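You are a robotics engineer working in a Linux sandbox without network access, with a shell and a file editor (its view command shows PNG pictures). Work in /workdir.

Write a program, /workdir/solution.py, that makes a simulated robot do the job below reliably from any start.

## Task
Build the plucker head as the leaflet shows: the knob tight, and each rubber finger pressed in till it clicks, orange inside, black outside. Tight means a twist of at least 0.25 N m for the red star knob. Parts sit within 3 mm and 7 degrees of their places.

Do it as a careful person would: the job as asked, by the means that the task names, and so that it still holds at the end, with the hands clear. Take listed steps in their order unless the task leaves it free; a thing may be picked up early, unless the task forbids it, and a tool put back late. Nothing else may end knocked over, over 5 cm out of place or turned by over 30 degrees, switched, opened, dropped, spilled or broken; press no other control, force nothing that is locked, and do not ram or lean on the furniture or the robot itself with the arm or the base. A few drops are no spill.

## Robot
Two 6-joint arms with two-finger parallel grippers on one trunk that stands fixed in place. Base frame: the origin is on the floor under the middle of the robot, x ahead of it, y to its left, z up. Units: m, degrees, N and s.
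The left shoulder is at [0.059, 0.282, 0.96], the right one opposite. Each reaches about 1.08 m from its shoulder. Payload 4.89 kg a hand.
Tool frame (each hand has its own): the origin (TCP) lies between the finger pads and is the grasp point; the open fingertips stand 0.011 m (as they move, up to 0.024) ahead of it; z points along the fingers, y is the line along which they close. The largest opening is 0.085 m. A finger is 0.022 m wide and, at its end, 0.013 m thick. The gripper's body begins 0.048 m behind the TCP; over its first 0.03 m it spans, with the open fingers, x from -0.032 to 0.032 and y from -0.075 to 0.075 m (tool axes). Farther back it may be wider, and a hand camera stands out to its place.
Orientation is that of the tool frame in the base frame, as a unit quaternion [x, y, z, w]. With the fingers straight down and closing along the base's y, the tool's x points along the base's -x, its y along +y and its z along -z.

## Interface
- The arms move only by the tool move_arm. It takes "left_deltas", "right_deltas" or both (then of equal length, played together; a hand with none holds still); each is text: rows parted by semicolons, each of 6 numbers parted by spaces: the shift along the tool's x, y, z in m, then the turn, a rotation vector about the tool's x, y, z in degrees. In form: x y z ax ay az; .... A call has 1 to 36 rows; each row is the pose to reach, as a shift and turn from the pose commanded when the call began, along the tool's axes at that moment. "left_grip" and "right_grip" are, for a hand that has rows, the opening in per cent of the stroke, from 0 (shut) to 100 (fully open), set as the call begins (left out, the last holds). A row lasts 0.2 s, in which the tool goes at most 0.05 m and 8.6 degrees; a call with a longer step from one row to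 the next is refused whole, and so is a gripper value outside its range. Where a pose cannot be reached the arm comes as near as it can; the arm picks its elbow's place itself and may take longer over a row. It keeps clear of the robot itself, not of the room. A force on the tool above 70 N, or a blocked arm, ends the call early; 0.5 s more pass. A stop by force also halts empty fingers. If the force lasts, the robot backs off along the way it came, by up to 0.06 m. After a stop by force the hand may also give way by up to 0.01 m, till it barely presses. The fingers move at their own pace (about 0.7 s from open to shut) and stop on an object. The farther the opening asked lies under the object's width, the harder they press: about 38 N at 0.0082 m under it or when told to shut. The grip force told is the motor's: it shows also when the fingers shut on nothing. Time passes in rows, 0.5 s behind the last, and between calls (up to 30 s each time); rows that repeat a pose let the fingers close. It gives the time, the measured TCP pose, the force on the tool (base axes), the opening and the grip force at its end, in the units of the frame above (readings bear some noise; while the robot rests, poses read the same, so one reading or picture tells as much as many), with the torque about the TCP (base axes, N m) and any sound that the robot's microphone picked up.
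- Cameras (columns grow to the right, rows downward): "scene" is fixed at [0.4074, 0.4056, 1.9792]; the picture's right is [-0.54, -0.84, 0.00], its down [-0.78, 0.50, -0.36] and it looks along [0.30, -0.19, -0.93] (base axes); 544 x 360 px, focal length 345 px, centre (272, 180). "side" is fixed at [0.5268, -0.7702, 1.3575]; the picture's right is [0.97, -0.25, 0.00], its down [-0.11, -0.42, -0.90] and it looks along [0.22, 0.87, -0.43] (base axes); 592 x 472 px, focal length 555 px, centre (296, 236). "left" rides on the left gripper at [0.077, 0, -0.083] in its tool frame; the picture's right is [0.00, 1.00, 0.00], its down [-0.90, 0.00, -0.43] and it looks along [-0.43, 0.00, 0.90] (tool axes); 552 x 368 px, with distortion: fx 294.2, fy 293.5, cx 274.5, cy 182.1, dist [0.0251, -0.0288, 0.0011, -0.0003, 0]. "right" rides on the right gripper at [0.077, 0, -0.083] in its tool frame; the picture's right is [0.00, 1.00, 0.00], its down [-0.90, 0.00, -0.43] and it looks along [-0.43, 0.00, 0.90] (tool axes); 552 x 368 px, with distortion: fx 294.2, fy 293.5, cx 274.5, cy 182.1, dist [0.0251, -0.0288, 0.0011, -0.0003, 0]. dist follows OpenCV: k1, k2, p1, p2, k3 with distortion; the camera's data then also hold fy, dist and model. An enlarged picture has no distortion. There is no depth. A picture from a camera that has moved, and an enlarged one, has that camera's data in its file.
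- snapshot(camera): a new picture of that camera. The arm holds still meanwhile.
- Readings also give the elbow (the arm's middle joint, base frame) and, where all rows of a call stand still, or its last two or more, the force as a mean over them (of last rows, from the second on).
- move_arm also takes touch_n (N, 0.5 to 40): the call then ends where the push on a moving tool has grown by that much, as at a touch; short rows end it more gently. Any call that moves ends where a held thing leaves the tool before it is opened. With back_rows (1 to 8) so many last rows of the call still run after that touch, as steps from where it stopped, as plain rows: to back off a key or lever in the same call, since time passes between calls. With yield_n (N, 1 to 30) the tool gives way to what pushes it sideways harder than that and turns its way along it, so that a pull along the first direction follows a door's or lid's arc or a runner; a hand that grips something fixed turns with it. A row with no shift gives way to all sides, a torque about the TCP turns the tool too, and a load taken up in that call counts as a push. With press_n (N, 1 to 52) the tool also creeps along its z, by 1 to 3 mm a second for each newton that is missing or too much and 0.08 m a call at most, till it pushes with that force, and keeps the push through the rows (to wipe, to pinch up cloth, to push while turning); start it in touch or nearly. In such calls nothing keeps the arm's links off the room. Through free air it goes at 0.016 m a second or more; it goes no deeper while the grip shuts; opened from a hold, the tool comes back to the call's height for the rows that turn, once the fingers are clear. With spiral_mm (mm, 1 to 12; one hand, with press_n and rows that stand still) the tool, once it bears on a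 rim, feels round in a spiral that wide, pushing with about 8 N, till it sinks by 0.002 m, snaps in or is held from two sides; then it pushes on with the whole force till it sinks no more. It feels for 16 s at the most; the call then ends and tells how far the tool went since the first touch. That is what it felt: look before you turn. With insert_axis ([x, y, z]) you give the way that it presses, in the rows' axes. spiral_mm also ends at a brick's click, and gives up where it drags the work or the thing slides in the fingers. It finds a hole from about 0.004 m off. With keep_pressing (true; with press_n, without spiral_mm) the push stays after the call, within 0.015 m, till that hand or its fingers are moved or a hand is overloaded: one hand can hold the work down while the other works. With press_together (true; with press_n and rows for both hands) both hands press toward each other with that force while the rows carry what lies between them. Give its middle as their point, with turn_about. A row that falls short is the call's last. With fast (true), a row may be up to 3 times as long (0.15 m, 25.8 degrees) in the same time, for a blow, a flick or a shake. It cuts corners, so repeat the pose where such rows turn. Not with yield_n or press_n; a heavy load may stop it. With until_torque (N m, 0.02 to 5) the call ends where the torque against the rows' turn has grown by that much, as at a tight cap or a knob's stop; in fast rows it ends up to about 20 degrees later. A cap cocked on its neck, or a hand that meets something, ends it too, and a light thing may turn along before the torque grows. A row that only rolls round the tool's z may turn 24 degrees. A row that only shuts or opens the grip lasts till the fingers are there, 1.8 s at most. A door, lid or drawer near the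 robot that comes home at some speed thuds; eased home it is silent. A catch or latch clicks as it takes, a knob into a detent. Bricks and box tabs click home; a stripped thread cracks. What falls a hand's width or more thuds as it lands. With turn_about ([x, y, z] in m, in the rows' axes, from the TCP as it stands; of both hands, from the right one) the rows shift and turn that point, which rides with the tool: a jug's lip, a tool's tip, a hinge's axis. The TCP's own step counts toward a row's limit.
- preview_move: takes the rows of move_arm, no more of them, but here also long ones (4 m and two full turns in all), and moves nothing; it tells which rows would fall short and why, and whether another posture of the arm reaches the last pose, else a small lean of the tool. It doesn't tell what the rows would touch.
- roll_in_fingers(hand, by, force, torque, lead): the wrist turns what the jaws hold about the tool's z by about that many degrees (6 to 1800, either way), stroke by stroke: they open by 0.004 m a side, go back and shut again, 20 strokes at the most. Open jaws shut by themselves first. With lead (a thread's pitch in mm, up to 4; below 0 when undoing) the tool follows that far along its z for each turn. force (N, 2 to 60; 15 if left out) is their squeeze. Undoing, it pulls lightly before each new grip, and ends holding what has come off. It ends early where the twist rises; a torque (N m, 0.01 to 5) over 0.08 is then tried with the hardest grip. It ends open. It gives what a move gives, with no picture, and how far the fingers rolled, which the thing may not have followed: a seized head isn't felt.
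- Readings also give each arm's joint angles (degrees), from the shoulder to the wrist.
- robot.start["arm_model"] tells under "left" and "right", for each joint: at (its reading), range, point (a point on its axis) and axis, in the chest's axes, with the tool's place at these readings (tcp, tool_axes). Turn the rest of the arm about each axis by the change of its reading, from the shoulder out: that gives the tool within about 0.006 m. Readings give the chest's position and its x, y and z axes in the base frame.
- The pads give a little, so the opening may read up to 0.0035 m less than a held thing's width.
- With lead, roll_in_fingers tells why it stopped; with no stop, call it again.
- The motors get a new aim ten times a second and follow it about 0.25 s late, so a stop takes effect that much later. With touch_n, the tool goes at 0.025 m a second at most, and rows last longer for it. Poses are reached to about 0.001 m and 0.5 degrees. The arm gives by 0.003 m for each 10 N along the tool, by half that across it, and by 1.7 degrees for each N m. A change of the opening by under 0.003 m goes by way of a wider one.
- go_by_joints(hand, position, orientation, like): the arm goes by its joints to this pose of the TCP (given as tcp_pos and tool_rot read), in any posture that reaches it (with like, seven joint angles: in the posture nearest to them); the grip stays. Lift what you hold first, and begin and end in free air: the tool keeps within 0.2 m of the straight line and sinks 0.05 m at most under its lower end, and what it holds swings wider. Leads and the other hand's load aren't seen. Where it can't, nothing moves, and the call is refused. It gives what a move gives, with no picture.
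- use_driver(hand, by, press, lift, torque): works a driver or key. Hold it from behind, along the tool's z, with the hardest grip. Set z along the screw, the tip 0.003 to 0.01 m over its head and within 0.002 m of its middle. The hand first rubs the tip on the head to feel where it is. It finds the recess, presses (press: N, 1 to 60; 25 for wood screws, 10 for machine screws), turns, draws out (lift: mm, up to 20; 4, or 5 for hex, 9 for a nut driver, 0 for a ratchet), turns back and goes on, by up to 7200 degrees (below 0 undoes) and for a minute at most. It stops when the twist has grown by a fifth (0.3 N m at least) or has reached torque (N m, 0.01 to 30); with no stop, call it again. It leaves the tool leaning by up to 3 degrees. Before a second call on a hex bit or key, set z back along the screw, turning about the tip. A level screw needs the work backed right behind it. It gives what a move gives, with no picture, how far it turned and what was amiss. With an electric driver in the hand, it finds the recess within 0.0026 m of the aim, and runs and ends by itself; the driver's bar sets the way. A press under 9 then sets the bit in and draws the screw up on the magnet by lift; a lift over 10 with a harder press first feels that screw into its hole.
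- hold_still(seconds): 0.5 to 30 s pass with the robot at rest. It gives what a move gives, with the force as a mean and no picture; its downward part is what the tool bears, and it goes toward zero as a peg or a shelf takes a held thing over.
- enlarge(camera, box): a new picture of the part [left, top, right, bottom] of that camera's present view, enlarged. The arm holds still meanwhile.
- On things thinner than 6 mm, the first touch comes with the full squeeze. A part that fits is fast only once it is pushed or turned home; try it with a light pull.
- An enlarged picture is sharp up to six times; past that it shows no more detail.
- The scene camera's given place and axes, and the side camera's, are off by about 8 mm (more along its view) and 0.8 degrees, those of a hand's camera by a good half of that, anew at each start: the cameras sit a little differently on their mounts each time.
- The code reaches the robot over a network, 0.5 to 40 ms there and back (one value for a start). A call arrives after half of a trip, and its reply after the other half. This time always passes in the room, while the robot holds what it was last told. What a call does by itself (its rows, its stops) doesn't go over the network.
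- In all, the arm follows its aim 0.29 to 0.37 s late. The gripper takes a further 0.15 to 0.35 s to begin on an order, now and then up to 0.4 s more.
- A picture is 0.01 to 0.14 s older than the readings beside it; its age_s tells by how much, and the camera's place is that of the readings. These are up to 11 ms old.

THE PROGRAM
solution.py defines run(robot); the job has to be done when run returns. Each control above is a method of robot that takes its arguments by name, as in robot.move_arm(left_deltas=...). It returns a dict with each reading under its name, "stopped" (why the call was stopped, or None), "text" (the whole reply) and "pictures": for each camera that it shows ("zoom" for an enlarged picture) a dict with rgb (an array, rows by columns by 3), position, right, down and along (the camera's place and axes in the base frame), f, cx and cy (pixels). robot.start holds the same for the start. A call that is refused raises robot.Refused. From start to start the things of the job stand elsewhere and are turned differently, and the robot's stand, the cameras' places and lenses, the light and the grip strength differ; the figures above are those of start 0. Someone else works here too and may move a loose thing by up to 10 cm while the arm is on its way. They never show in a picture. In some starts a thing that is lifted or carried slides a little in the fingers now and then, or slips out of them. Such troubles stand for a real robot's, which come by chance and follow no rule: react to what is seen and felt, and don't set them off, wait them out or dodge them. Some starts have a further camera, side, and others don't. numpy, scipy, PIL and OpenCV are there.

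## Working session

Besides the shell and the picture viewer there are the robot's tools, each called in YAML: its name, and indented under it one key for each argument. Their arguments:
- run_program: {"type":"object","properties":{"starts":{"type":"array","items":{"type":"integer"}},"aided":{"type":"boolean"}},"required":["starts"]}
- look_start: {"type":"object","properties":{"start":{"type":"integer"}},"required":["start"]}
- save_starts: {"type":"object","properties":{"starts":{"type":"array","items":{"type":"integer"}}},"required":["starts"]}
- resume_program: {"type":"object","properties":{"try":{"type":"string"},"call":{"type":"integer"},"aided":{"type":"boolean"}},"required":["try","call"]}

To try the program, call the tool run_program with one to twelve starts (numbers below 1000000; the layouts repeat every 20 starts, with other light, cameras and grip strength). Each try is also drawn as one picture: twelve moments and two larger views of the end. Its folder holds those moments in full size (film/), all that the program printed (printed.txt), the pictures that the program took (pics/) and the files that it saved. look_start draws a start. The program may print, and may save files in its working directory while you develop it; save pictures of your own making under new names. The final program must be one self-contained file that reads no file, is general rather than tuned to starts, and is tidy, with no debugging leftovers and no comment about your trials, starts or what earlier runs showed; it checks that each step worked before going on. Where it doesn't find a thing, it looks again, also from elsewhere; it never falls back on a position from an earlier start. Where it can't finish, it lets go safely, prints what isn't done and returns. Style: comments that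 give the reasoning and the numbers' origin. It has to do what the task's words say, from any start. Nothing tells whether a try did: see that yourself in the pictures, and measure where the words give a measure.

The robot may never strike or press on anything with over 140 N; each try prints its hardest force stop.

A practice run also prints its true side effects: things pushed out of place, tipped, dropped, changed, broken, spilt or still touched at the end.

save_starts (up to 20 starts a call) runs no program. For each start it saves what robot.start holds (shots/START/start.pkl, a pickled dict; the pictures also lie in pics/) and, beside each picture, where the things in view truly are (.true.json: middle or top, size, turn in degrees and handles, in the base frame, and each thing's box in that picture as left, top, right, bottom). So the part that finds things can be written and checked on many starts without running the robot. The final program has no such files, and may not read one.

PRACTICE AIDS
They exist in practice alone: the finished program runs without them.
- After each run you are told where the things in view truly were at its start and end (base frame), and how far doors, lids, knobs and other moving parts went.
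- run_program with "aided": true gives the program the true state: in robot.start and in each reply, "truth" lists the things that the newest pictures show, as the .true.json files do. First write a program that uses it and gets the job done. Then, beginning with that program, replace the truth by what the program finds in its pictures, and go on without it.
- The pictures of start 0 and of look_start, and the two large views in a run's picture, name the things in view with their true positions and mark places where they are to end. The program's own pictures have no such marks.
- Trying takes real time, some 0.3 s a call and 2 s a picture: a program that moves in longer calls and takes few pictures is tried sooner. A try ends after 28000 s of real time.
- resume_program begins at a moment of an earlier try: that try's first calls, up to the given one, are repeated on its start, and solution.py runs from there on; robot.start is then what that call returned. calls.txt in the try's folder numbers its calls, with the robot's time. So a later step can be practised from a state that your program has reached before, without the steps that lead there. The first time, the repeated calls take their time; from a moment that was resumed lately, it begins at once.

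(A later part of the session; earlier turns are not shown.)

View /workdir/runs/067_start577/film.png

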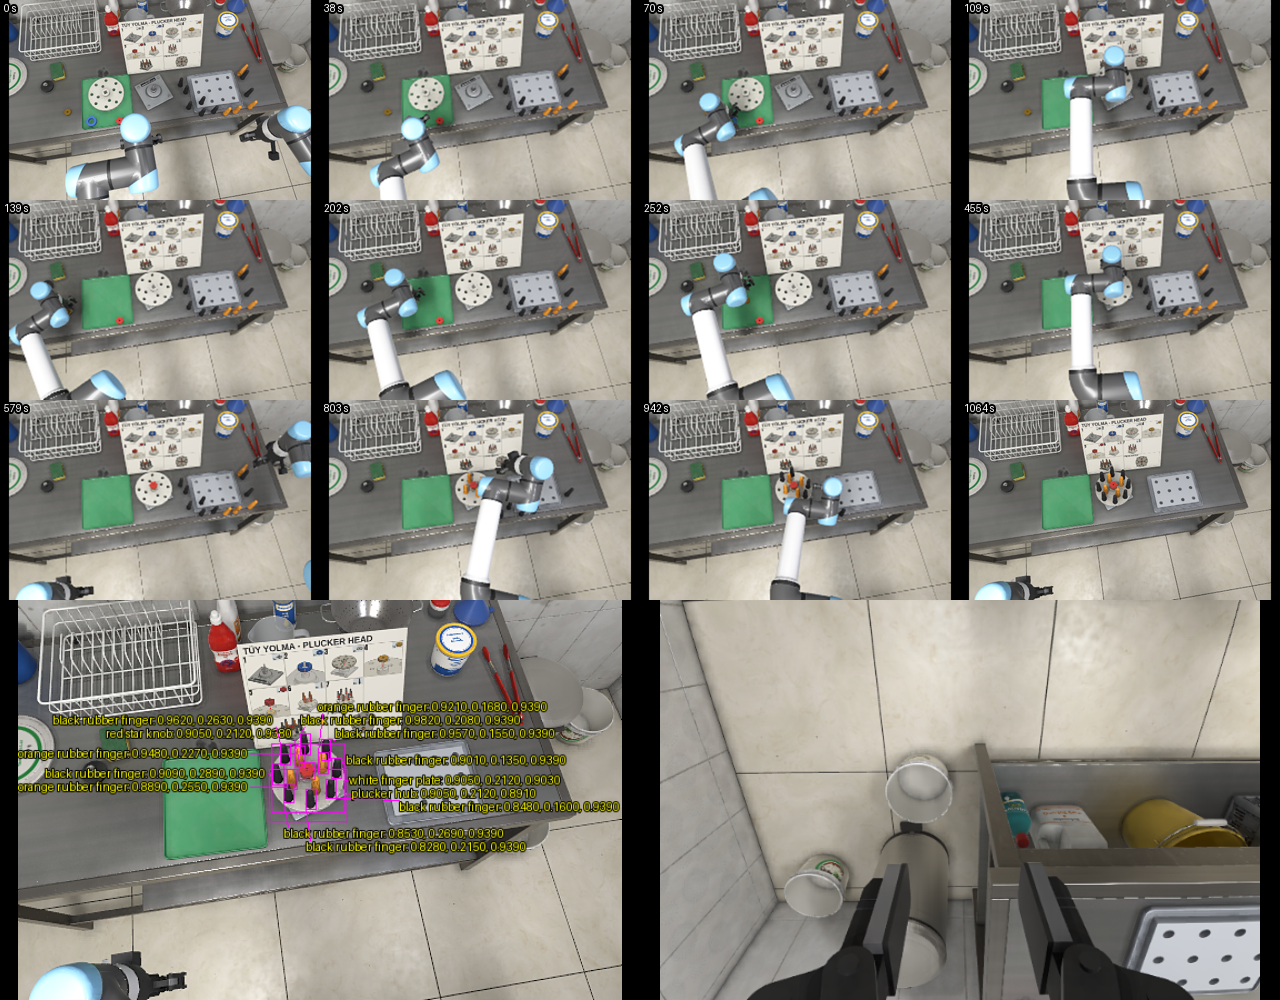

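```bash
cd /workdir; sed -n 280,700p src/d_job.py
```

```text
        things = [self.parts[kind] for kind in ("hub", "rack") if kind in self.parts]
        feet = [finger.p[None] for finger in self.fingers if finger.share > 0.75 and finger.tilt < UPRIGHT]
        self.footprints = np.vstack([self.footprints] + [
            points[:, :2] for points in [self.tray_rim, *map(balls_of, things), *feet]])

    # ---- choosing how to hold ----------------------------------------------------------------
    def obstacles(self, without=(), more=()):
        """All known things as balls, less and plus those parts."""
        things = list(self.parts.values()) + self.fingers + self.seated + list(more)
        if "plate" in self.mounted:     # the hand comes from above, so it cannot get under the plate
            things += [Part("plate", self.parts["plate"].p - depth * UP) for depth in (15 * MM, 30 * MM)]
        return np.vstack([self.tray_rim] + [balls_of(thing) for thing in things if thing not in without])

    def costs(self, arm, p, R, width, balls, rise):
        """For tool poses: a cost for reach, there and that much higher, and for nearness to things."""
        cost = np.maximum(arm.strain(p, R), arm.strain(p + rise * UP, R))
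        boxes = hand_boxes(width + SPARE)
        cost[p[:, 2] - hang(R, boxes[6:]) < TABLE + 0.028] = np.inf                 # the rack is 18 mm high
        cost += (np.maximum(TABLE + 2 * MM - p[:, 2] + hang(R, boxes[:2]), 0) / MM) ** 2
        for missed_p, missed_R in self.misses:
            cost += 8 * (np.linalg.norm(p - missed_p, axis=1) < 0.02) * (np.abs(R[..., 1] @ missed_R[:, 1]) > 0.94)
        good = np.isfinite(cost)
        if good.any():
            gap = arm.clearance(p[good], R[good], width + SPARE, balls)
            cost[good] += (np.maximum(10 * MM - gap, 0) / (3 * MM)) ** 2 + CONTACT * (gap < 1.5 * MM)
        return cost

    def top_costs(self, arm, part, balls):
        """The poses that hold the part by its top, and their costs, by pitch and spin."""
        p, R = holds(part, PITCHES)
        cost = self.costs(arm, p, R, GRIPS[part.kind][0], balls, self.headroom(part)).reshape(len(PITCHES), -1)
        # A lean leaves the pads less of a flat part, so there it goes no farther than reach demands.
        cost += ((PITCHES / 28) ** 2 if part.kind in FINGERS else (PITCHES / 5.6) ** 4)[:, None]
        return p.reshape(*cost.shape, 3), R.reshape(*cost.shape, 3, 3), cost

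    def top_grasp(self, arm, part, pitch):
        p, R, cost = self.top_costs(arm, part, self.obstacles([part]))
        best = pitch, cost[pitch].argmin()
        return cost[best], p[best], R[best]

    def side_grasp(self, arm, finger, balls):
        p, R, cost = side_holds(finger)
        cost = cost + self.costs(arm, p, R, SHANK_WIDTH, balls, self.headroom(finger))
        return cost.min(), p[cost.argmin()], R[cost.argmin()]

    def deliveries(self, arm, goal):
        """The tool poses that put the held part at the goal, one for each spin that the goal allows."""
        if goal.kind == "plate":        # the square drive leaves four ways
            R = goal.R @ SPINS[::len(SPINS) // 4] @ arm.held.R.T
        else:
            x = unit(np.cross([0, 1, 0], arm.held.axis))
            R = SPINS @ np.array([-x, np.cross(arm.held.axis, -x), arm.held.axis])
        return goal.p - R @ arm.held.p, R

    def delivery_costs(self, arm, goal):
        # The stack lies under the jaws' tips by the way that its parts are held.
        balls = np.vstack([NOTHING, *map(balls_of, self.fingers)]) if goal.kind in STACK else self.obstacles()
        return self.costs(arm, *self.deliveries(arm, goal), GRIPS[goal.kind][0], balls, self.headroom(goal))

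    # ---- picking up and setting down ---------------------------------------------------------
    def pick(self, arm, part, grasp):
        """Takes the part with the grasp (cost, position, axes), after a last look from just over it."""
        cost, p, R = grasp
        if not np.isfinite(cost):
            raise Mishap(f"the {part.kind} part is out of reach")
        self.park(self.other(arm))
        standing = part.kind in FINGERS and part.tilt < UPRIGHT
        lying = part.kind in FINGERS and not standing
        on_edge = part.kind in DISCS and part.tilt > ON_EDGE
        width = SHANK_WIDTH if lying else HEIGHT[part.kind] if on_edge else GRIPS[part.kind][0]
        above = max(part.at(HEIGHT[part.kind])[2], part.middle[2] + 0.03) + 12 * MM
        arm.travel(np.r_[p[:2], above + hang(R, hand_boxes(width + SPARE)[:2])], R, self.ceiling, width + SPARE)
        self.misses.append((p, R))      # till the grasp has proved itself
        view, before = arm.look_at(part, self.fingers + self.seated), part.copy()
        share = fit(part, [view], 5 * MM, (4, 4, 1, 0.5, 0.5, 0.5) if standing else (3, 3, 1, 2, 2, 3))
        note("last look", arm.side, part, round(share, 2), (part.middle - before.middle) * 1e3, "cost", round(cost, 1))  #DEV
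        show(view, [part])  #DEV
        if share < (0.25 if on_edge else 0.5):          # seen edge on, half of a disc's outline is hidden
            raise Mishap(f"the {part.kind} part is not where it was seen")
        spin = part.R @ before.R.T
        p, R = part.p + spin @ (p - before.p), spin @ R
        arm.settle(np.r_[p[:2], arm.p[2]], R)
        if arm.move((p, R), touch=6) and arm.p[2] > p[2] + 3.5 * MM:
            raise Mishap(f"the jaws met something beside the {part.kind} part")
        arm.set_jaws(0)
        # The pads give by up to 3.5 mm. A lying finger is 16 to 26.5 mm wide, as the place may be.
        if not (-9 if lying else -4) * MM < arm.opening - width < (5.5 if lying else 1.5) * MM:
            raise Mishap(f"the jaws did not close on the {part.kind} part alone")
        arm.take(part)
        arm.held.p[1] -= arm.held.at(-arm.held.p @ arm.held.axis)[1]        # the jaws have centred it
        arm.taken_at = arm.p, arm.R
        self.parts.pop(part.kind, None)
        self.fingers = [finger for finger in self.fingers if finger is not part]
        self.lift(arm, part)
        self.misses.pop()

    def lift(self, arm, part):
        """Lifts the part that the jaws have just closed on, and it alone, to the ceiling."""
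        (p, R), width = arm.taken_at, arm.opening
        # 18 mm up frees a finger from the rack; 20 mm takes a flat part well over the tray's rim. Half
        # a tray weighs over 3 N, which shows within 6 mm unless the part can tip on it first.
        for height in (18,) if part.kind in FINGERS else (6, 20):
            lifted = p + height * MM * UP
            arm.move((lifted, R), (lifted, R), step=10 * MM)
            note("lifted", arm.force)  #DEV
            if arm.bears_more():
                break
        if part.kind in FINGERS and arm.opening < width - 1 * MM:       # it tapers by that much in 9 mm
            arm.move((p, R), step=4 * MM, touch=3)
            arm.held = None
            raise Mishap(f"the {part.kind} finger slides in the jaws")
        if arm.bears_more():
            arm.move((p, R), step=10 * MM)
            if part.kind in FINGERS or not self.pull_off_tray(arm):
                arm.held = None
                raise Mishap(f"something came up with the {part.kind} part")
        if "plate" in self.mounted and part.p[2] < self.parts["plate"].p[2] - 0.02:
            middle = self.parts["plate"].p
            under = overlap(part, middle)
            if under > 0:               # out from under the plate's rim first
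                arm.move((lifted + unit((part.middle - middle) * [1, 1, 0]) * under, R), step=10 * MM)
        if part.kind in DISCS + ("knob",) and lowest(part) < TABLE + 12 * MM and len(self.tray_rim):
            self.draw_inward(arm)
        arm.rise(self.ceiling)
        arm.measure_load(self.fingers + self.seated)

    def draw_inward(self, arm):
        """Takes a small part low over the bench towards the tray's middle, as far as the way is free:
        it lay near the bench's edge, and one that falls there from higher up can roll off."""
        balls, load = self.obstacles(), balls_of(arm.load())
        way = (self.tray_rim[:, :3].mean(0) - arm.load().p) * [1, 1, 0]
        shifts = np.arange(0, min(np.linalg.norm(way), 0.15) + 1 * MM, 5 * MM)[:, None] * unit(way)
        p, R = arm.p + shifts, np.tile(arm.R, (len(shifts), 1, 1))
        gap = np.minimum(arm.clearance(p, R, arm.opening, balls),
                         (gaps(load[:, :3] + shifts[:, None], balls) - load[:, 3]).min(1))
        free = np.cumprod((gap > 6 * MM) & (arm.strain(p + self.headroom(arm.load()) * UP, R) < 5)).sum()
        note("inward", free, len(p), gap[:3] * 1e3)  #DEV
        if free > 1:
            arm.move((p[free - 1], arm.R), step=20 * MM)
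            arm.taken_at = np.r_[arm.p[:2], arm.taken_at[0][2]], arm.R      # a safer place to put it back

    def tray_hold(self, helper, part, hand, balls):
        """The cost and the tool pose for the helper's shut jaws on the tray, as near to the part as
        there is room between the other hand and the things, which are both given as balls."""
        middle = self.tray_rim[:, :3].mean(0)
        spots = [middle + (part.p - middle) * [share, share, 0] + [0, aside * helper.sign, 0]
                 for share in (0, 0.25, 0.5, 0.75) for aside in (0, 0.03, 0.06, 0.09)]
        axes = [about_z(helper.heading(middle) + bearing) @ leaning(pitch) @ about_z(roll)
                for bearing in (0, 15, 30, 60) for pitch in (20, 30) for roll in range(0, 360, 30)]
        spots, R = (np.array(column) for column in zip(*itertools.product(spots, axes)))
        p = spots + (hang(R, hand_boxes(0)[:2]) + 3 * MM)[:, None] * UP
        # It sinks as it presses, so things count as higher. It comes down past the other hand, which then rises.
        balls = np.vstack([balls + [0, 0, 8 * MM, 0]]
                          + [hand + [0, 0, shift, 8 * MM] for shift in (-0.12, -0.08, -0.04, 0, 0.04)])
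        cost = self.costs(helper, p, R, -SPARE, balls, self.ceiling - TABLE)
        best = (cost + 100 * np.linalg.norm(spots - part.middle, axis=1)).argmin()
        note("hold tray", cost[best], spots[best] * 1e3, R[best][:, 2], R[best][:, 0])  #DEV
        return cost[best], p[best], R[best]

    def pull_off_tray(self, arm):
        """Pulls up a part that is jammed on the tray's rim, while the other hand holds the tray down.
        Returns whether it came free."""
        helper, part, hand = self.other(arm), arm.load(), arm.balls(arm.p, arm.R, arm.opening)
        if gaps(part.p, self.tray_rim) > 0.04:
            return False
        cost, p, R = self.tray_hold(helper, part, hand, self.obstacles())
        if cost > CONTACT:              # the next try will find more room
            self.release(arm)
            self.parts[part.kind] = part
            self.make_room(part, lambda balls: self.tray_hold(helper, part, hand, balls)[0], 0.3)
            return False
        # It comes in level along its own heading, which keeps it off the other hand's wrist.
        above = np.r_[p[:2], self.ceiling + helper.depth(p, R)]
        aside = above + 0.12 * unit((helper.base - p) * [1, 1, 0])
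        helper.travel(aside, R, self.ceiling, 0)
        try:
            helper.move((above, R), (p + 0.02 * UP, R))
            helper.move((p - 6 * MM * UP, R), step=4 * MM, touch=4)
            for _ in range(3):
                helper.pull(-30, 0.5)
            return self.work_loose(arm)
        finally:
            helper.settle(above, R)
            helper.move((aside, R))
            self.park(helper)

    def work_loose(self, arm):
        """Pulls steadily at a jammed part, which then creeps out; returns whether it came free. One side
        may give first and let it tip, so it is free only once the hand has risen by its full width."""
        part, (p, R) = arm.load(), arm.taken_at
        newtons = min(0.45 * arm.squeeze, 15)           # the pads slip at 0.55 of their squeeze
        for _ in range(60):
            before = arm.p[2]
            arm.pull(newtons, 15 if arm.bears_more() else 1)
            if not arm.bears_more() and arm.p[2] > p[2] + 2 * RADIUS[part.kind]:
                return True
            # The pads creep too. Once they may be half off it they take it anew, unless it is just giving way.
            if arm.bears_more() and arm.tips > part.middle[2] and arm.p[2] < before + 1 * MM:
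                arm.set_jaws(arm.opening + 10 * MM)
                view, axis = arm.look_at(part, self.fingers), part.axis
                share = fit(part, [view], 6 * MM, (3, 3, 4, 10, 10, 1))
                note("J open", part, round(share, 2), arm.squeeze)  #DEV
                show(view, [part])  #DEV
                if share < 0.6 or angle_between(part.axis, axis) > 4:
                    return False        # it has tipped, and would flip in a grip from the old direction
                arm.settle(p - 1.5 * MM * UP, R)
                arm.set_jaws(0)
                arm.take(part)
                arm.pull(newtons, 1)
        arm.settle(p, R)
        return False

    def hover(self, arm, goal, height, spin):
        """Brings the held part to that height over its goal, allowing for how it now sits in the jaws."""
        p, R = self.deliveries(arm, goal)
        arm.settle(p[spin] + height * UP, R[spin], touch=8)

    def carry(self, arm, goal):
        """Carries the held part to the ceiling over its goal and measures it there; returns the spin."""
        cost = self.delivery_costs(arm, goal)
        spin = cost.argmin()
        note("delivery", arm.side, goal, "cost", round(cost[spin], 1), "spin", spin)  #DEV
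        if not np.isfinite(cost[spin]):
            raise Mishap(f"the {arm.side} arm cannot reach the place of the {goal.kind} part")
        p, R = self.deliveries(arm, goal)
        arm.travel(p[spin] + self.headroom(goal) * UP, R[spin], self.ceiling)
        arm.measure_load(self.fingers + self.seated)
        self.hover(arm, goal, self.ceiling - goal.p[2] - 5 * MM, spin)
        return spin

    def lower(self, arm, goal):
        """Lowers the held part till it touches; returns how far over the goal it then is."""
        arm.move((arm.p + (goal.p[2] - 2 * MM - arm.load().p[2]) * UP, arm.R), step=4 * MM, touch=3)
        return arm.load().p[2] - goal.p[2]

    def release(self, arm):
        arm.set_jaws(arm.opening + 12 * MM)
        arm.rise(self.ceiling)

    def free_places(self, half=np.zeros(3)):
        """Points with room for a finger, which stands there or else lies from -half to half, and their
        costs. The best come first: far from the bench's edge and from the parts yet to be fetched, and
        just so far from the hub that a finger which topples there does not end up under the plate."""
        hub, balls = self.parts["hub"].p, self.obstacles()
        # The leaflet stands behind the hub.
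        steps = itertools.product(np.arange(-0.3, 0.07 - abs(half[0]), 0.02), np.arange(-0.7, 0.45, 0.02), [0])
        places = np.r_[hub[:2], TABLE] + list(steps)
        if half.any() and "rack" in self.parts:         # it may lie on the rack, whose holes keep it from standing
            rack, steps = self.parts["rack"], itertools.product((-0.03, 0, 0.03), (-0.06, -0.03, 0, 0.03, 0.06), [0])
            places = np.vstack([places, rack.at(HEIGHT["rack"]) + list(steps) @ rack.R.T])
        borders = spatial.ConvexHull(self.footprints).equations
        waiting = [balls_of(self.parts[kind]) for kind in STACK if kind in self.parts and kind not in self.mounted]
        cost = np.zeros(len(places))
        for points in places - half, places, places + half:
            inside = -(points[:, :2] @ borders[:, :2].T + borders[:, 2]).max(1)
            gap = gaps(points + 27 * MM * UP, balls)
            away = np.linalg.norm((points - hub)[:, :2], axis=1)
            free = (inside > 0) & (gap > 25 * MM) & (away > RADIUS["plate"] + 0.04)
            drawback = 10 * np.abs(away - RADIUS["plate"] - HEIGHT["black"]) + 60 * np.maximum(0.1 - inside, 0) \
                + 20 * np.maximum(0.2 - gaps(points, np.vstack([NOTHING, *waiting])), 0)
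            cost = np.maximum(cost, np.where(free, drawback, np.inf))
        best = np.argsort(cost)[:np.isfinite(cost).sum()]
        return places[best], cost[best]

    def stand(self, arm, next_arm):
        """Stands the held finger on a free place, where next_arm can take it."""
        balls, options = self.obstacles(), []
        for place, cost in zip(*self.free_places()):
            if len(options) > 2 and cost > options[2][0]:       # no later place can be among the best three
                break
            spot = Part(arm.held.kind, place)
            cost += self.delivery_costs(arm, spot).min()
            if np.isfinite(cost):
                options.append((cost + min(self.top_costs(next_arm, spot, balls)[2].min(), 500), spot))
                options.sort(key=lambda option: option[0])
        if not options:
            raise Mishap("there is no free place for the finger")
        # If it touches too early at every place, it hangs askew, and is let go where it touches.
        for _, spot in options[:3]:
            self.carry(arm, spot)
            if self.lower(arm, spot) < 8 * MM:          # the tray's floor is 4 mm thick
                break
        self.fingers.append(Part(arm.held.kind, arm.load().p))
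        self.release(arm)
        return self.fingers[-1]

    def open_place(self, arm):
        """A tool pose that lays the held finger in the open, or else back where it was."""
        p, R = arm.taken_at
        finger = Part(arm.held.kind, p + R @ arm.held.p, R @ arm.held.R)
        offset = p - np.r_[finger.middle[:2], lowest(finger) + 3 * MM]
        options, balls = [(500, p, R)], self.obstacles()
        for spin in SPINS[::4]:
            places, cost = self.free_places(spin @ finger.axis * [0.04, 0.04, 0])
            goals = places + spin @ offset
            cost += self.costs(arm, goals, np.tile(spin @ R, (len(goals), 1, 1)), SHANK_WIDTH, balls,
                               self.headroom(finger))
            for k in np.argsort(cost)[:min(2, np.isfinite(cost).sum())]:
                laid = Part(finger.kind, goals[k] + spin @ (finger.p - p) + 3 * MM * UP, spin @ finger.R)
                options.append((cost[k] + self.fetch_costs(laid, balls).min(), goals[k], spin @ R))
        return min(options, key=lambda option: option[0])[1:]

    def lay_flat(self, arm):
        """Lets go of a disc that is held on edge on the bench. Leaning twice as far as it could stand,
        it falls flat instead of rolling away."""
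        raised, R = arm.p + 0.02 * UP, arm.R
        axes = np.array([R @ turn([np.radians(lean), 0, 0]) for lean in (30, -30)])
        cost = self.costs(arm, np.array([raised, raised]), axes, arm.opening, self.obstacles(), 0.03)
        leaned = axes[cost.argmin()]
        arm.move((raised, R), (raised, leaned))
        arm.move((raised - 0.035 * UP, leaned), step=4 * MM, touch=3)
        arm.set_jaws(arm.opening + 12 * MM)
        # Out along the jaws: going straight up, the lower one would stand it up again.
        arm.move((arm.p - 0.06 * leaned[:, 2], leaned), step=10 * MM)

    def let_go(self, arm):
        """Frees the hand: a finger that is held by its top is stood up, anything else is put back."""
        if arm.held is not None and arm.taken_at is None:
            self.stand(arm, arm)
            return
        if arm.held is not None:
            p, R = arm.taken_at
            arm.travel(p + 0.035 * UP, R, self.ceiling)
            arm.move((p - 8 * MM * UP, R), step=4 * MM, touch=3)
            if arm.opening < GRIPS[arm.held.kind][0] / 2:
                self.lay_flat(arm)
        self.release(arm)

    # ---- steps 2 to 5: the stack on the hub --------------------------------------------------
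    def seat_of(self, kind):
        hub = self.parts["hub"]
        return Part(kind, hub.at(STACK[kind][1]), hub.R)

    def is_seated(self, part):
        """Whether it is within the job's 3 mm and 7 degrees; the knob may be anywhere on its thread."""
        off = part.p - self.seat_of(part.kind).p
        low = KNOB_HOME - STACK["knob"][1] if part.kind == "knob" else 0
        return np.hypot(*off[:2]) < 3 * MM and low - 2.5 * MM < off[2] < 2.5 * MM and part.tilt < 6

    def clear_way(self):
        """Sets aside the fingers that the plate would come down on or cover."""
        for finger in list(self.fingers):
            if overlap(finger, self.parts["hub"].p) > 2 * MM:
                self.set_aside(finger)

    def face_grasp(self, arm, disc, balls):
        p, R = face_holds(disc)
        cost = self.costs(arm, p, R, HEIGHT[disc.kind], balls, self.headroom(disc))
        cost += 10 * (1 + R[:, 2, 2])       # the more upright the better
        return cost.min(), p[cost.argmin()], R[cost.argmin()]

    def take_by_faces(self, disc):
        arm = self.nearest_arm(disc.p)
        self.make_room(disc, lambda balls: self.face_grasp(arm, disc, balls)[0])
        self.pick(arm, disc, self.face_grasp(arm, disc, self.obstacles([disc])))

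    def feed(self, arm, goal):
        """Carries the held part over the hub, and lets it down onto its seat."""
        def height():       # if it sits deep in the jaws, their tips land first, and it slides down the last bit
            return min(arm.load().p[2], arm.tips) - goal.p[2]

        spin = self.carry(arm, goal)
        for radius in (3, 5):
            self.hover(arm, goal, STACK[goal.kind][0] - STACK[goal.kind][1] + 4 * MM, spin)
            self.lower(arm, goal)
            if height() > 1.5 * MM:     # a plain push first: a spiral that begins on the seat drags the hub
                arm.press(8)
            if height() > 1.5 * MM:
                arm.feel_in(10, radius)
            note("fed", arm.load(), (arm.load().p - goal.p) * 1e3)  #DEV
            if height() < 3.5 * MM:
                return
            arm.move((arm.p + 4 * MM * UP, arm.R))
            arm.measure_load()
        raise Mishap(f"the {goal.kind} does not go onto the hub")

    def mount(self, kind):
        """Puts the part on the hub, with the arm that is best placed, and sees that it is seated."""
        self.take_stock()
        part, goal = self.parts[kind], self.seat_of(kind)
        if part.tilt > ON_EDGE:
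            self.take_by_faces(part)
            raise Mishap(f"the {kind} stood on edge, and is laid flat")
        if not self.is_seated(part):
            if kind == "plate":
                self.clear_way()
            self.make_room(part, lambda balls: self.top_costs(self.nearest_arm(part.p), part, balls)[2].min())
            cost = np.array([self.top_costs(arm, part, self.obstacles([part]))[2].min(1) + 10 * (not arm.calibrated)
                             + self.top_costs(arm, goal, NOTHING)[2].min(1) for arm in self.arms])
            side, pitch = np.unravel_index(cost.argmin(), cost.shape)
            note("MOUNT", kind, side, pitch, cost)  #DEV
            arm = self.arms[side]
            self.make_ready(arm)
            self.pick(arm, part, self.top_grasp(arm, part, pitch))
            self.feed(arm, goal)
            part = Part(kind, goal.p, arm.load().R)
            self.release(arm)
            if self.inspect(part, arm) < 0.6 or not self.is_seated(part):
                raise Mishap(f"the {kind} is not on its seat")
        self.parts[kind] = part
        if kind == "knob":
            self.tighten(part)
            self.inspect(self.parts["plate"], self.left)        # its holes' final places
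            self.views = []             # the fingers have yet to be surveyed with both cameras
        self.mounted.append(kind)

    def tighten(self, knob):
        """Screws the knob down till the wrist feels the torque, and sees that it has come home."""
        p, R = holds(Part("knob", knob.p), [0])
        arm = min(self.arms, key=lambda arm: arm.strain(p, R).min() + 10 * (not arm.calibrated))
        best = arm.strain(p, R).argmin()
        self.park(self.other(arm))
        arm.travel(p[best] + 0.02 * UP, R[best], self.ceiling, GRIPS["knob"][0] + SPARE)
        arm.settle(p[best], R[best], touch=8)
        # Six turns bring it down; one call makes about three.
        tight = any("torque asked for" in arm.roll(1800, KNOB_TORQUE) for _ in range(6))
        self.release(arm)
        knob.p[2] = self.parts["hub"].p[2] + KNOB_HOME
        if not tight or self.inspect(knob, arm) < 0.6 or knob.p[2] > self.parts["hub"].p[2] + KNOB_HOME + 2.5 * MM:
            raise Mishap("the knob is not down and tight")
```

```bash
cd /workdir; sed -n 1,78p src/d_job.py; sed -n 865,930p src/d_job.py; sed -n 85,215p runs/067_start577/calls.txt | tr '\n' ';' | cut -c1-4000; ls runs/067_start577/pics | head -100 | tr '\n' ' '
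```

```text
# ---------------------------------------------------------------------------------------------
# The job
# ---------------------------------------------------------------------------------------------
# Per part: its width in the jaws, the height on it where the pads bear, and how far their tips go
# beyond that. The tips stay over whatever the part rests on; for the thin washer, by 1 mm only.
GRIPS = {kind: np.array(millimetres) * MM for kind, millimetres in dict(
    ring=(54, 6, 3), plate=(42, 22, 5), washer=(36, 4.5, 3.5), knob=(43, 14, 6.5),
    orange=(19, 82, 14), black=(19, 82, 14)).items()}
SHANK_WIDTH = 22 * MM             # of a finger between its collar and its ribs
SPARE = 15 * MM                   # the jaws come down this much wider than the part
# Per part, over the hub's underside: where its hole meets the first close fit, and its seat. These
# are the heights of the hub's steps and of the parts below.
STACK = dict(ring=(47 * MM, 35.5 * MM), plate=(75 * MM, 48.5 * MM), washer=(101.5 * MM, 78.5 * MM),
             knob=(101.5 * MM, 95 * MM))
KNOB_HOME = 88 * MM               # the knob's underside when it is screwed down on the washer
KNOB_TORQUE = 0.55                # N m: well over the 0.25 that counts as tight
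STUB = 12 * MM                    # how deep a finger goes into the plate
PITCHES = np.arange(0, 46, 7.5)   # leans of the hand on an upright part: a leaning hand reaches farther
SPINS = np.array([about_z(yaw) for yaw in np.arange(0, 360, 7.5)])
UPRIGHT = 12                      # degrees; a finger that tilts more would have toppled
ON_EDGE = 55                      # degrees; a disc that tilts more is taken by its faces
CONTACT = 30                      # the cost of a pose in which the hand may brush against something
RELAY = 25                        # the cost of standing a finger down for the other arm
TRIES = 10                        # per step
NOTHING = np.zeros((0, 4))        # no balls to keep clear of


def holds(part, pitches):
    """Tool poses that hold the part by its top, for every pitch and every spin about its axis."""
    width, height, beyond = GRIPS[part.kind]
    R = np.array([part.R @ SPINS @ leaning(pitch) for pitch in pitches]).reshape(-1, 3, 3)
    p = part.at(height) - R[..., 2] * (fingertip(width) - beyond)
    if part.kind not in FINGERS:        # a leaning pad bears near its lower corner, which then just clears the bench
        p += (R[..., 0] @ part.axis)[:, None] * (12 * MM * R[..., 0] - 2 * MM * part.axis)
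    return p, R


def side_holds(finger):
    """Tool poses that hold a lying finger from above, with their costs. The cheap ones are on its
    shank, and leave its top free for the other hand."""
    level, floor = unit(np.cross(UP, finger.axis)), max(lowest(finger), TABLE)
    jaws = hand_boxes(SHANK_WIDTH + SPARE)[:2]
    poses = []
    for closing, tip_over, lean in itertools.product((level, -level), range(-30, 31, 15), range(-60, 61, 10)):
        y = turn(finger.axis * np.radians(tip_over)) @ closing      # tipped about the finger's axis
        square = unit(np.cross(y, finger.axis))
        z = turn(y * np.radians(lean)) @ square * -np.sign(square[2])       # leaning along it
        R = np.array([np.cross(y, z), y, z]).T
        for height in (13, 34, 41, 55, 69, 83):
            p = finger.at(height * MM) - z * (fingertip(SHANK_WIDTH) - 8 * MM)
            # Backed off as far as the open jaws need to clear what the finger lies on.
            short = max(0, floor + 2 * MM + hang(R, jaws) - p[2]) / max(-z[2], 0.1)
            covers_top = height > 41 or z @ finger.axis < -0.55
            cost = (tip_over / 10) ** 2 + (lean / 20) ** 2 + abs(height - 34) / 7 + RELAY * covers_top
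            poses.append((p - z * short, R, cost if short < (4 + abs(lean) / 10) * MM else np.inf))
    return tuple(np.array(column) for column in zip(*poses))


def face_holds(disc):
    """Tool poses that hold a disc by its two faces from above, with the jaws' tips just past its middle."""
    poses = []
    for y in disc.axis, -disc.axis:
        z = unit(y * y[2] - UP)
        for lean in (-30, -15, 0, 15, 30):
            R = np.array([np.cross(y, z), y, z]).T @ turn([0, np.radians(lean), 0])
            poses.append((disc.middle - R[:, 2] * (fingertip(HEIGHT[disc.kind]) - 3 * MM), R))
    return tuple(np.array(column) for column in zip(*poses))


def overlap(part, middle):
    """Seen from above: how far the part reaches into the plate at that place, with 8 mm to spare."""
    balls = balls_of(part)
    return np.max(RADIUS["plate"] + 8 * MM + balls[:, 3] - np.linalg.norm((balls[:, :3] - middle)[:, :2], axis=1))


class Job:
    """What is known of the bench, and the steps of the leaflet."""

        self.insert(arm, hole, pitch)

    # ---- the whole ---------------------------------------------------------------------------
    def retry(self, step, *arguments):
        """Does the step. After a mishap the hands are freed, and it begins anew with a fresh survey."""
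        for attempt in range(TRIES):
            try:
                if attempt:
                    self.views = []
                    for arm in self.arms:
                        self.let_go(arm)
                return step(*arguments)
            except Mishap as mishap:
                print(mishap)
                note("MISHAP", mishap)  #DEV
        raise Mishap(f"Giving up after {TRIES} tries")

    def build(self):
        for kind in STACK:
            self.retry(self.mount, kind)
        for colour in FINGERS:
            while self.free_holes(colour):
                self.retry(self.fit_finger, colour)

    def left_to_do(self):
        steps = [kind for kind in STACK if kind not in self.mounted]
        for colour in FINGERS:
            count = len(HOLES[colour][1]) - sum(finger.kind == colour for finger in self.seated)
            steps += [f"{count} {colour} finger(s)"] * (count > 0)
        return steps

    def withdraw(self):
        """Ends with both hands empty and away from the bench."""
        for arm in sorted(self.arms, key=lambda arm: arm.held is None):
            for step in (self.let_go, self.park):
                try:
                    step(arm)
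                except Mishap as mishap:
                    print(mishap)


def run(robot):
    job = Job(robot)
    DEV["job"] = job  #DEV
    try:
        job.build()
        print("The plucker head is built.")
    except Mishap as mishap:
        print(f"{mishap}. Not done: {', '.join(job.left_to_do())}")
    finally:  #DEV
        finish()  #DEV
    job.withdraw()
85 125.7 s move_arm;86 125.7 s enlarge;87 127.8 s move_arm;88 127.9 s enlarge;89 131.1 s move_arm;90 132.4 s move_arm;91 132.4 s enlarge;92 133.5 s move_arm;93 134.6 s move_arm;94 137.4 s move_arm;95 138.7 s move_arm;96 139.9 s move_arm;97 141.4 s move_arm;98 144.0 s move_arm;99 145.4 s move_arm;100 145.4 s enlarge;101 146.6 s move_arm;102 147.8 s move_arm;103 150.4 s move_arm;104 151.9 s move_arm;105 153.4 s move_arm;106 154.3 s move_arm;107 156.2 s move_arm;108 156.2 s enlarge;109 158.2 s move_arm;110 158.2 s enlarge;111 160.1 s move_arm;112 160.1 s enlarge;113 162.1 s move_arm;114 162.1 s enlarge;115 164.0 s move_arm;116 164.0 s enlarge;117 166.0 s move_arm;118 166.0 s enlarge;119 168.5 s move_arm;120 168.5 s enlarge;121 170.7 s move_arm;122 170.7 s enlarge;123 173.5 s move_arm;124 173.5 s enlarge;125 175.6 s move_arm;126 175.6 s enlarge;127 178.0 s move_arm;128 178.0 s enlarge;129 180.2 s move_arm;130 180.2 s enlarge;131 190.6 s move_arm;132 191.9 s move_arm;133 191.9 s enlarge;134 193.0 s move_arm;135 194.1 s move_arm;136 196.8 s move_arm;137 198.8 s move_arm;138 200.0 s move_arm;139 201.5 s move_arm;140 203.2 s move_arm;141 204.7 s move_arm;142 204.7 s enlarge;143 205.9 s move_arm;144 207.2 s move_arm;145 210.1 s move_arm;146 211.4 s move_arm;147 212.9 s move_arm;148 213.8 s move_arm;149 216.5 s move_arm;150 216.5 s enlarge;151 218.4 s move_arm;152 218.4 s enlarge;153 220.4 s move_arm;154 220.4 s enlarge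;155 222.3 s move_arm;156 222.3 s enlarge;157 224.2 s move_arm;158 224.3 s enlarge;159 226.2 s move_arm;160 226.2 s enlarge;161 228.3 s move_arm;162 228.3 s enlarge;163 230.4 s move_arm;164 230.4 s enlarge;165 233.2 s move_arm;166 233.2 s enlarge;167 235.3 s move_arm;168 235.3 s enlarge;169 237.7 s move_arm;170 237.7 s enlarge;171 239.9 s move_arm;172 239.9 s enlarge;173 251.9 s move_arm;174 253.2 s move_arm;175 253.2 s enlarge;176 254.3 s move_arm;177 257.0 s move_arm;178 259.0 s move_arm;179 260.3 s move_arm;180 261.8 s move_arm;181 263.3 s move_arm;182 263.3 s enlarge;183 266.6 s move_arm;184 266.6 s enlarge;185 267.7 s move_arm;186 268.8 s move_arm;187 270.2 s move_arm;188 271.3 s move_arm;189 274.3 s move_arm;190 275.6 s move_arm;191 276.7 s move_arm;192 279.9 s move_arm;193 279.9 s enlarge;194 282.0 s move_arm;195 282.0 s enlarge;196 284.4 s move_arm;197 285.7 s move_arm;198 285.7 s enlarge;199 286.8 s move_arm;200 289.5 s move_arm;201 291.6 s move_arm;202 292.9 s move_arm;203 294.4 s move_arm;204 296.9 s move_arm;205 298.4 s move_arm;206 298.4 s enlarge;207 299.6 s move_arm;208 301.9 s move_arm;209 301.9 s enlarge;210 303.1 s move_arm;211 304.5 s move_arm;212 306.2 s move_arm;213 307.5 s move_arm;214 308.5 s move_arm;215 310.1 s move_arm;
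000_left.json 000_left.png 000_right.json 000_right.png 000_scene.json 000_scene.png 000_side.json 000_side.png 004_zoom.json 004_zoom.png 006_zoom.json 006_zoom.png 008_zoom.json 008_zoom.png 011_zoom.json 011_zoom.png 013_zoom.json 013_zoom.png 015_zoom.json 015_zoom.png 018_zoom.json 018_zoom.png 020_zoom.json 020_zoom.png 022_zoom.json 022_zoom.png 025_zoom.json 025_zoom.png 027_zoom.json 027_zoom.png 030_zoom.json 030_zoom.png 032_zoom.json 032_zoom.png 036_zoom.json 036_zoom.png 038_zoom.json 038_zoom.png 041_zoom.json 041_zoom.png 043_zoom.json 043_zoom.png 046_zoom.json 046_zoom.png 048_zoom.json 048_zoom.png 052_zoom.json 052_zoom.png 062_zoom.json 062_zoom.png 064_zoom.json 064_zoom.png 074_zoom.json 074_zoom.png 076_zoom.json 076_zoom.png 080_zoom.json 080_zoom.png 088_zoom.json 088_zoom.png 092_zoom.json 092_zoom.png 104_zoom.json 104_zoom.png 106_zoom.json 106_zoom.png 110_zoom.json 110_zoom.png 120_zoom.json 120_zoom.png 130_zoom.json 130_zoom.png 132_zoom.json 132_zoom.png 134_zoom.json 134_zoom.png 136_zoom.json 136_zoom.png 139_zoom.json 139_zoom.png 141_zoom.json 141_zoom.png 143_zoom.json 143_zoom.png 145_zoom.json 145_zoom.png 148_zoom.json 148_zoom.png 150_zoom.json 150_zoom.png 152_zoom.json 152_zoom.png 154_zoom.json 154_zoom.png 158_zoom.json 158_zoom.png 168_zoom.json 168_zoom.png 177_zoom.json 177_zoom.png 
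```

```bash
cd /workdir; python3 - <<'E'
from PIL import Image, ImageDraw
import glob,json
d='runs/067_start577/pics/'
fs=sorted(glob.glob(d+'*_zoom.png'))
names=[f[-12:-9] for f in fs]
print(names[:75])
pick=['104','106','110','120','158','168','177']
idx=[i for i,n in enumerate(names) if n in pick]
extra=list(range(names.index('177'),names.index('177')+20))
sel=[fs[i] for i in sorted(set(idx+extra))][:24]
W=260
im=Image.new('RGB',(W*6,W*4))
for k,f in enumerate(sel):
    a=Image.open(f); a.thumbnail((W,W)); ImageDraw.Draw(a).text((2,2),f[-12:-9],fill=(255,0,255)); im.paste(a,((k%6)*W,(k//6)*W))
im.save('pics/m577.png')
E
grep -n "def measure_load" -A42 src/c_arm.py; grep -n "def strain" -A32 src/c_arm.py
```

```text
['004', '006', '008', '011', '013', '015', '018', '020', '022', '025', '027', '030', '032', '036', '038', '041', '043', '046', '048', '052', '062', '064', '074', '076', '080', '088', '092', '104', '106', '110', '120', '130', '132', '134', '136', '139', '141', '143', '145', '148', '150', '152', '154', '158', '168', '177', '179', '181', '183', '186', '188', '190', '192', '194', '196', '199', '201', '205', '212', '215', '224', '227', '230', '239', '242', '249', '251', '265', '267', '269', '271', '274', '276', '278', '280']
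303:    def measure_load(self, fingers=()):
304-        """Finds where the held part now sits in the jaws, with those other fingers in the background."""
305-        part = self.load()
306-        view = self.look_at(part, fingers)
307-        # The pads fix it along their closing line. It may have swung about the place where they bear,
308-        # or slid down between them; the farther that is, the more clearly it has to explain the picture
309-        # better. One picture hardly tells depth, so a slender finger is allowed little else.
310-        hinge = self.p + self.R[:, 2] * (fingertip(self.opening) - 8 * MM)
311-        closing, level = self.R[:, 1], unit(np.cross(self.R[:, 1], UP))
312-        frame = np.array([level, closing, np.cross(level, closing)]).T
313-        aside, drops = (1.5, (0, 8, 16, 24, 32, -8, -16)) if part.kind in FINGERS else (6, (0,))
314-        searches = [(0, 3 * MM, (1, 0.7, 2, 1.5, 3, 3))] + [(d * MM, 7 * MM, (aside, 1, 8, 2, 12, 12)) for d in drops]
315-        best = max(agreement(part, [view]), 0.4)
316-        note("in hand", part.kind, "as is", round(agreement(part, [view]), 2), "opening", self.opening * 1e3)  #DEV
317-        for drop, span, slack in searches:
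318-            if best > 0.8:
319-                break
320-            guess = Part(part.kind, part.p - drop * UP, part.R)
321-            share = fit(guess, [view], span, slack, frame, hinge)
322-            merit = share - 0.03 - 0.003 * np.linalg.norm(guess.p - part.p) / MM \
323-                - 0.01 * angle_between(guess.axis, part.axis)
324-            if merit > best:
325-                note("     taken", drop * 1e3, round(share, 2), (guess.p - part.p) * 1e3, np.degrees(Rotation.from_matrix(guess.R @ part.R.T).as_rotvec() @ self.R))  #DEV
326-                best = merit
327-                self.take(guess)
328-        show(view, [self.load()])  #DEV
329-        if part.kind not in FINGERS and agreement(self.load(), [view]) < 0.45:      # a good fit has 0.7 or more
330-            raise Mishap(f"the {part.kind} sits askew in the jaws")
331-
332-    def feel_in(self, newtons, millimetres):
333-        """Presses the held part straight down, feeling for its seat in a spiral."""
334-        self.call([STILL] * 3, press_n=newtons, spiral_mm=millimetres, insert_axis=(-UP @ self.R).round(4).tolist())
335-
336-    def bears_more(self):
337-        """Whether more than the held part hangs on the hand; the margin is four times the readings' noise."""
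338-        return -self.force[2] > PLATE_WEIGHT * (self.held.kind == "plate") + 2.2
339-
340-    def press(self, newtons):
341-        """Presses down, and goes on doing so till this hand is moved."""
342-        self.call([STILL] * 12, press_n=newtons, keep_pressing=True, insert_axis=(-UP @ self.R).round(4).tolist())
343-
344-    def pull(self, newtons, seconds):
345-        """Strains the arm upwards (below 0, downwards) to give that force on a fixed thing, and waits."""
140:    def strain(self, p, R):
141-        """A cost for tool poses: small for easy ones, infinite for those out of reach."""
142-        span, roll, sideways = self.posture(p, R)
143-        cost = (np.maximum(span - 0.78, 0) / 0.012) ** 2 + (roll / 60) ** 2
144-        return np.where((span < 0.805) & (np.abs(roll) < 150) & (sideways < 0.9), cost, np.inf)
145-
146-    def heading(self, p):
147-        return np.degrees(np.arctan2(p[1] - self.base[1], p[0] - self.base[0]))
148-
149-    @property
150-    def tips(self):
151-        """The height of the jaws' lowest corner."""
152-        return self.p[2] - hang(self.R, hand_boxes(self.opening)[:2])
153-
154-    def load(self):
155-        """The held part in the base frame."""
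156-        return Part(self.held.kind, self.p + self.R @ self.held.p, self.R @ self.held.R)
157-
158-    def take(self, part):
159-        self.held = Part(part.kind, (part.p - self.p) @ self.R, self.R.T @ part.R)
160-
161-    def depth(self, p, R):
162-        """How far hand or wrist, or what the hand holds, reaches or may slide under the TCP."""
163-        depth = np.maximum(hang(R, hand_boxes(0)), p[..., 2] - self.links(p, R)[..., 2].min(-1) + LINK)
164-        if self.held is not None:
165-            balls = balls_of(self.held)
166-            depth = np.maximum(depth, (balls[:, 3] - R[..., 2, :] @ balls[:, :3].T).max(-1) + sag(self.held))
167-        return depth
168-
169-    def order(self, control, **arguments):
170-        """Uses one of the robot's controls; a refusal is a mishap."""
171-        try:
172-            return getattr(self.robot, control)(**arguments)
```

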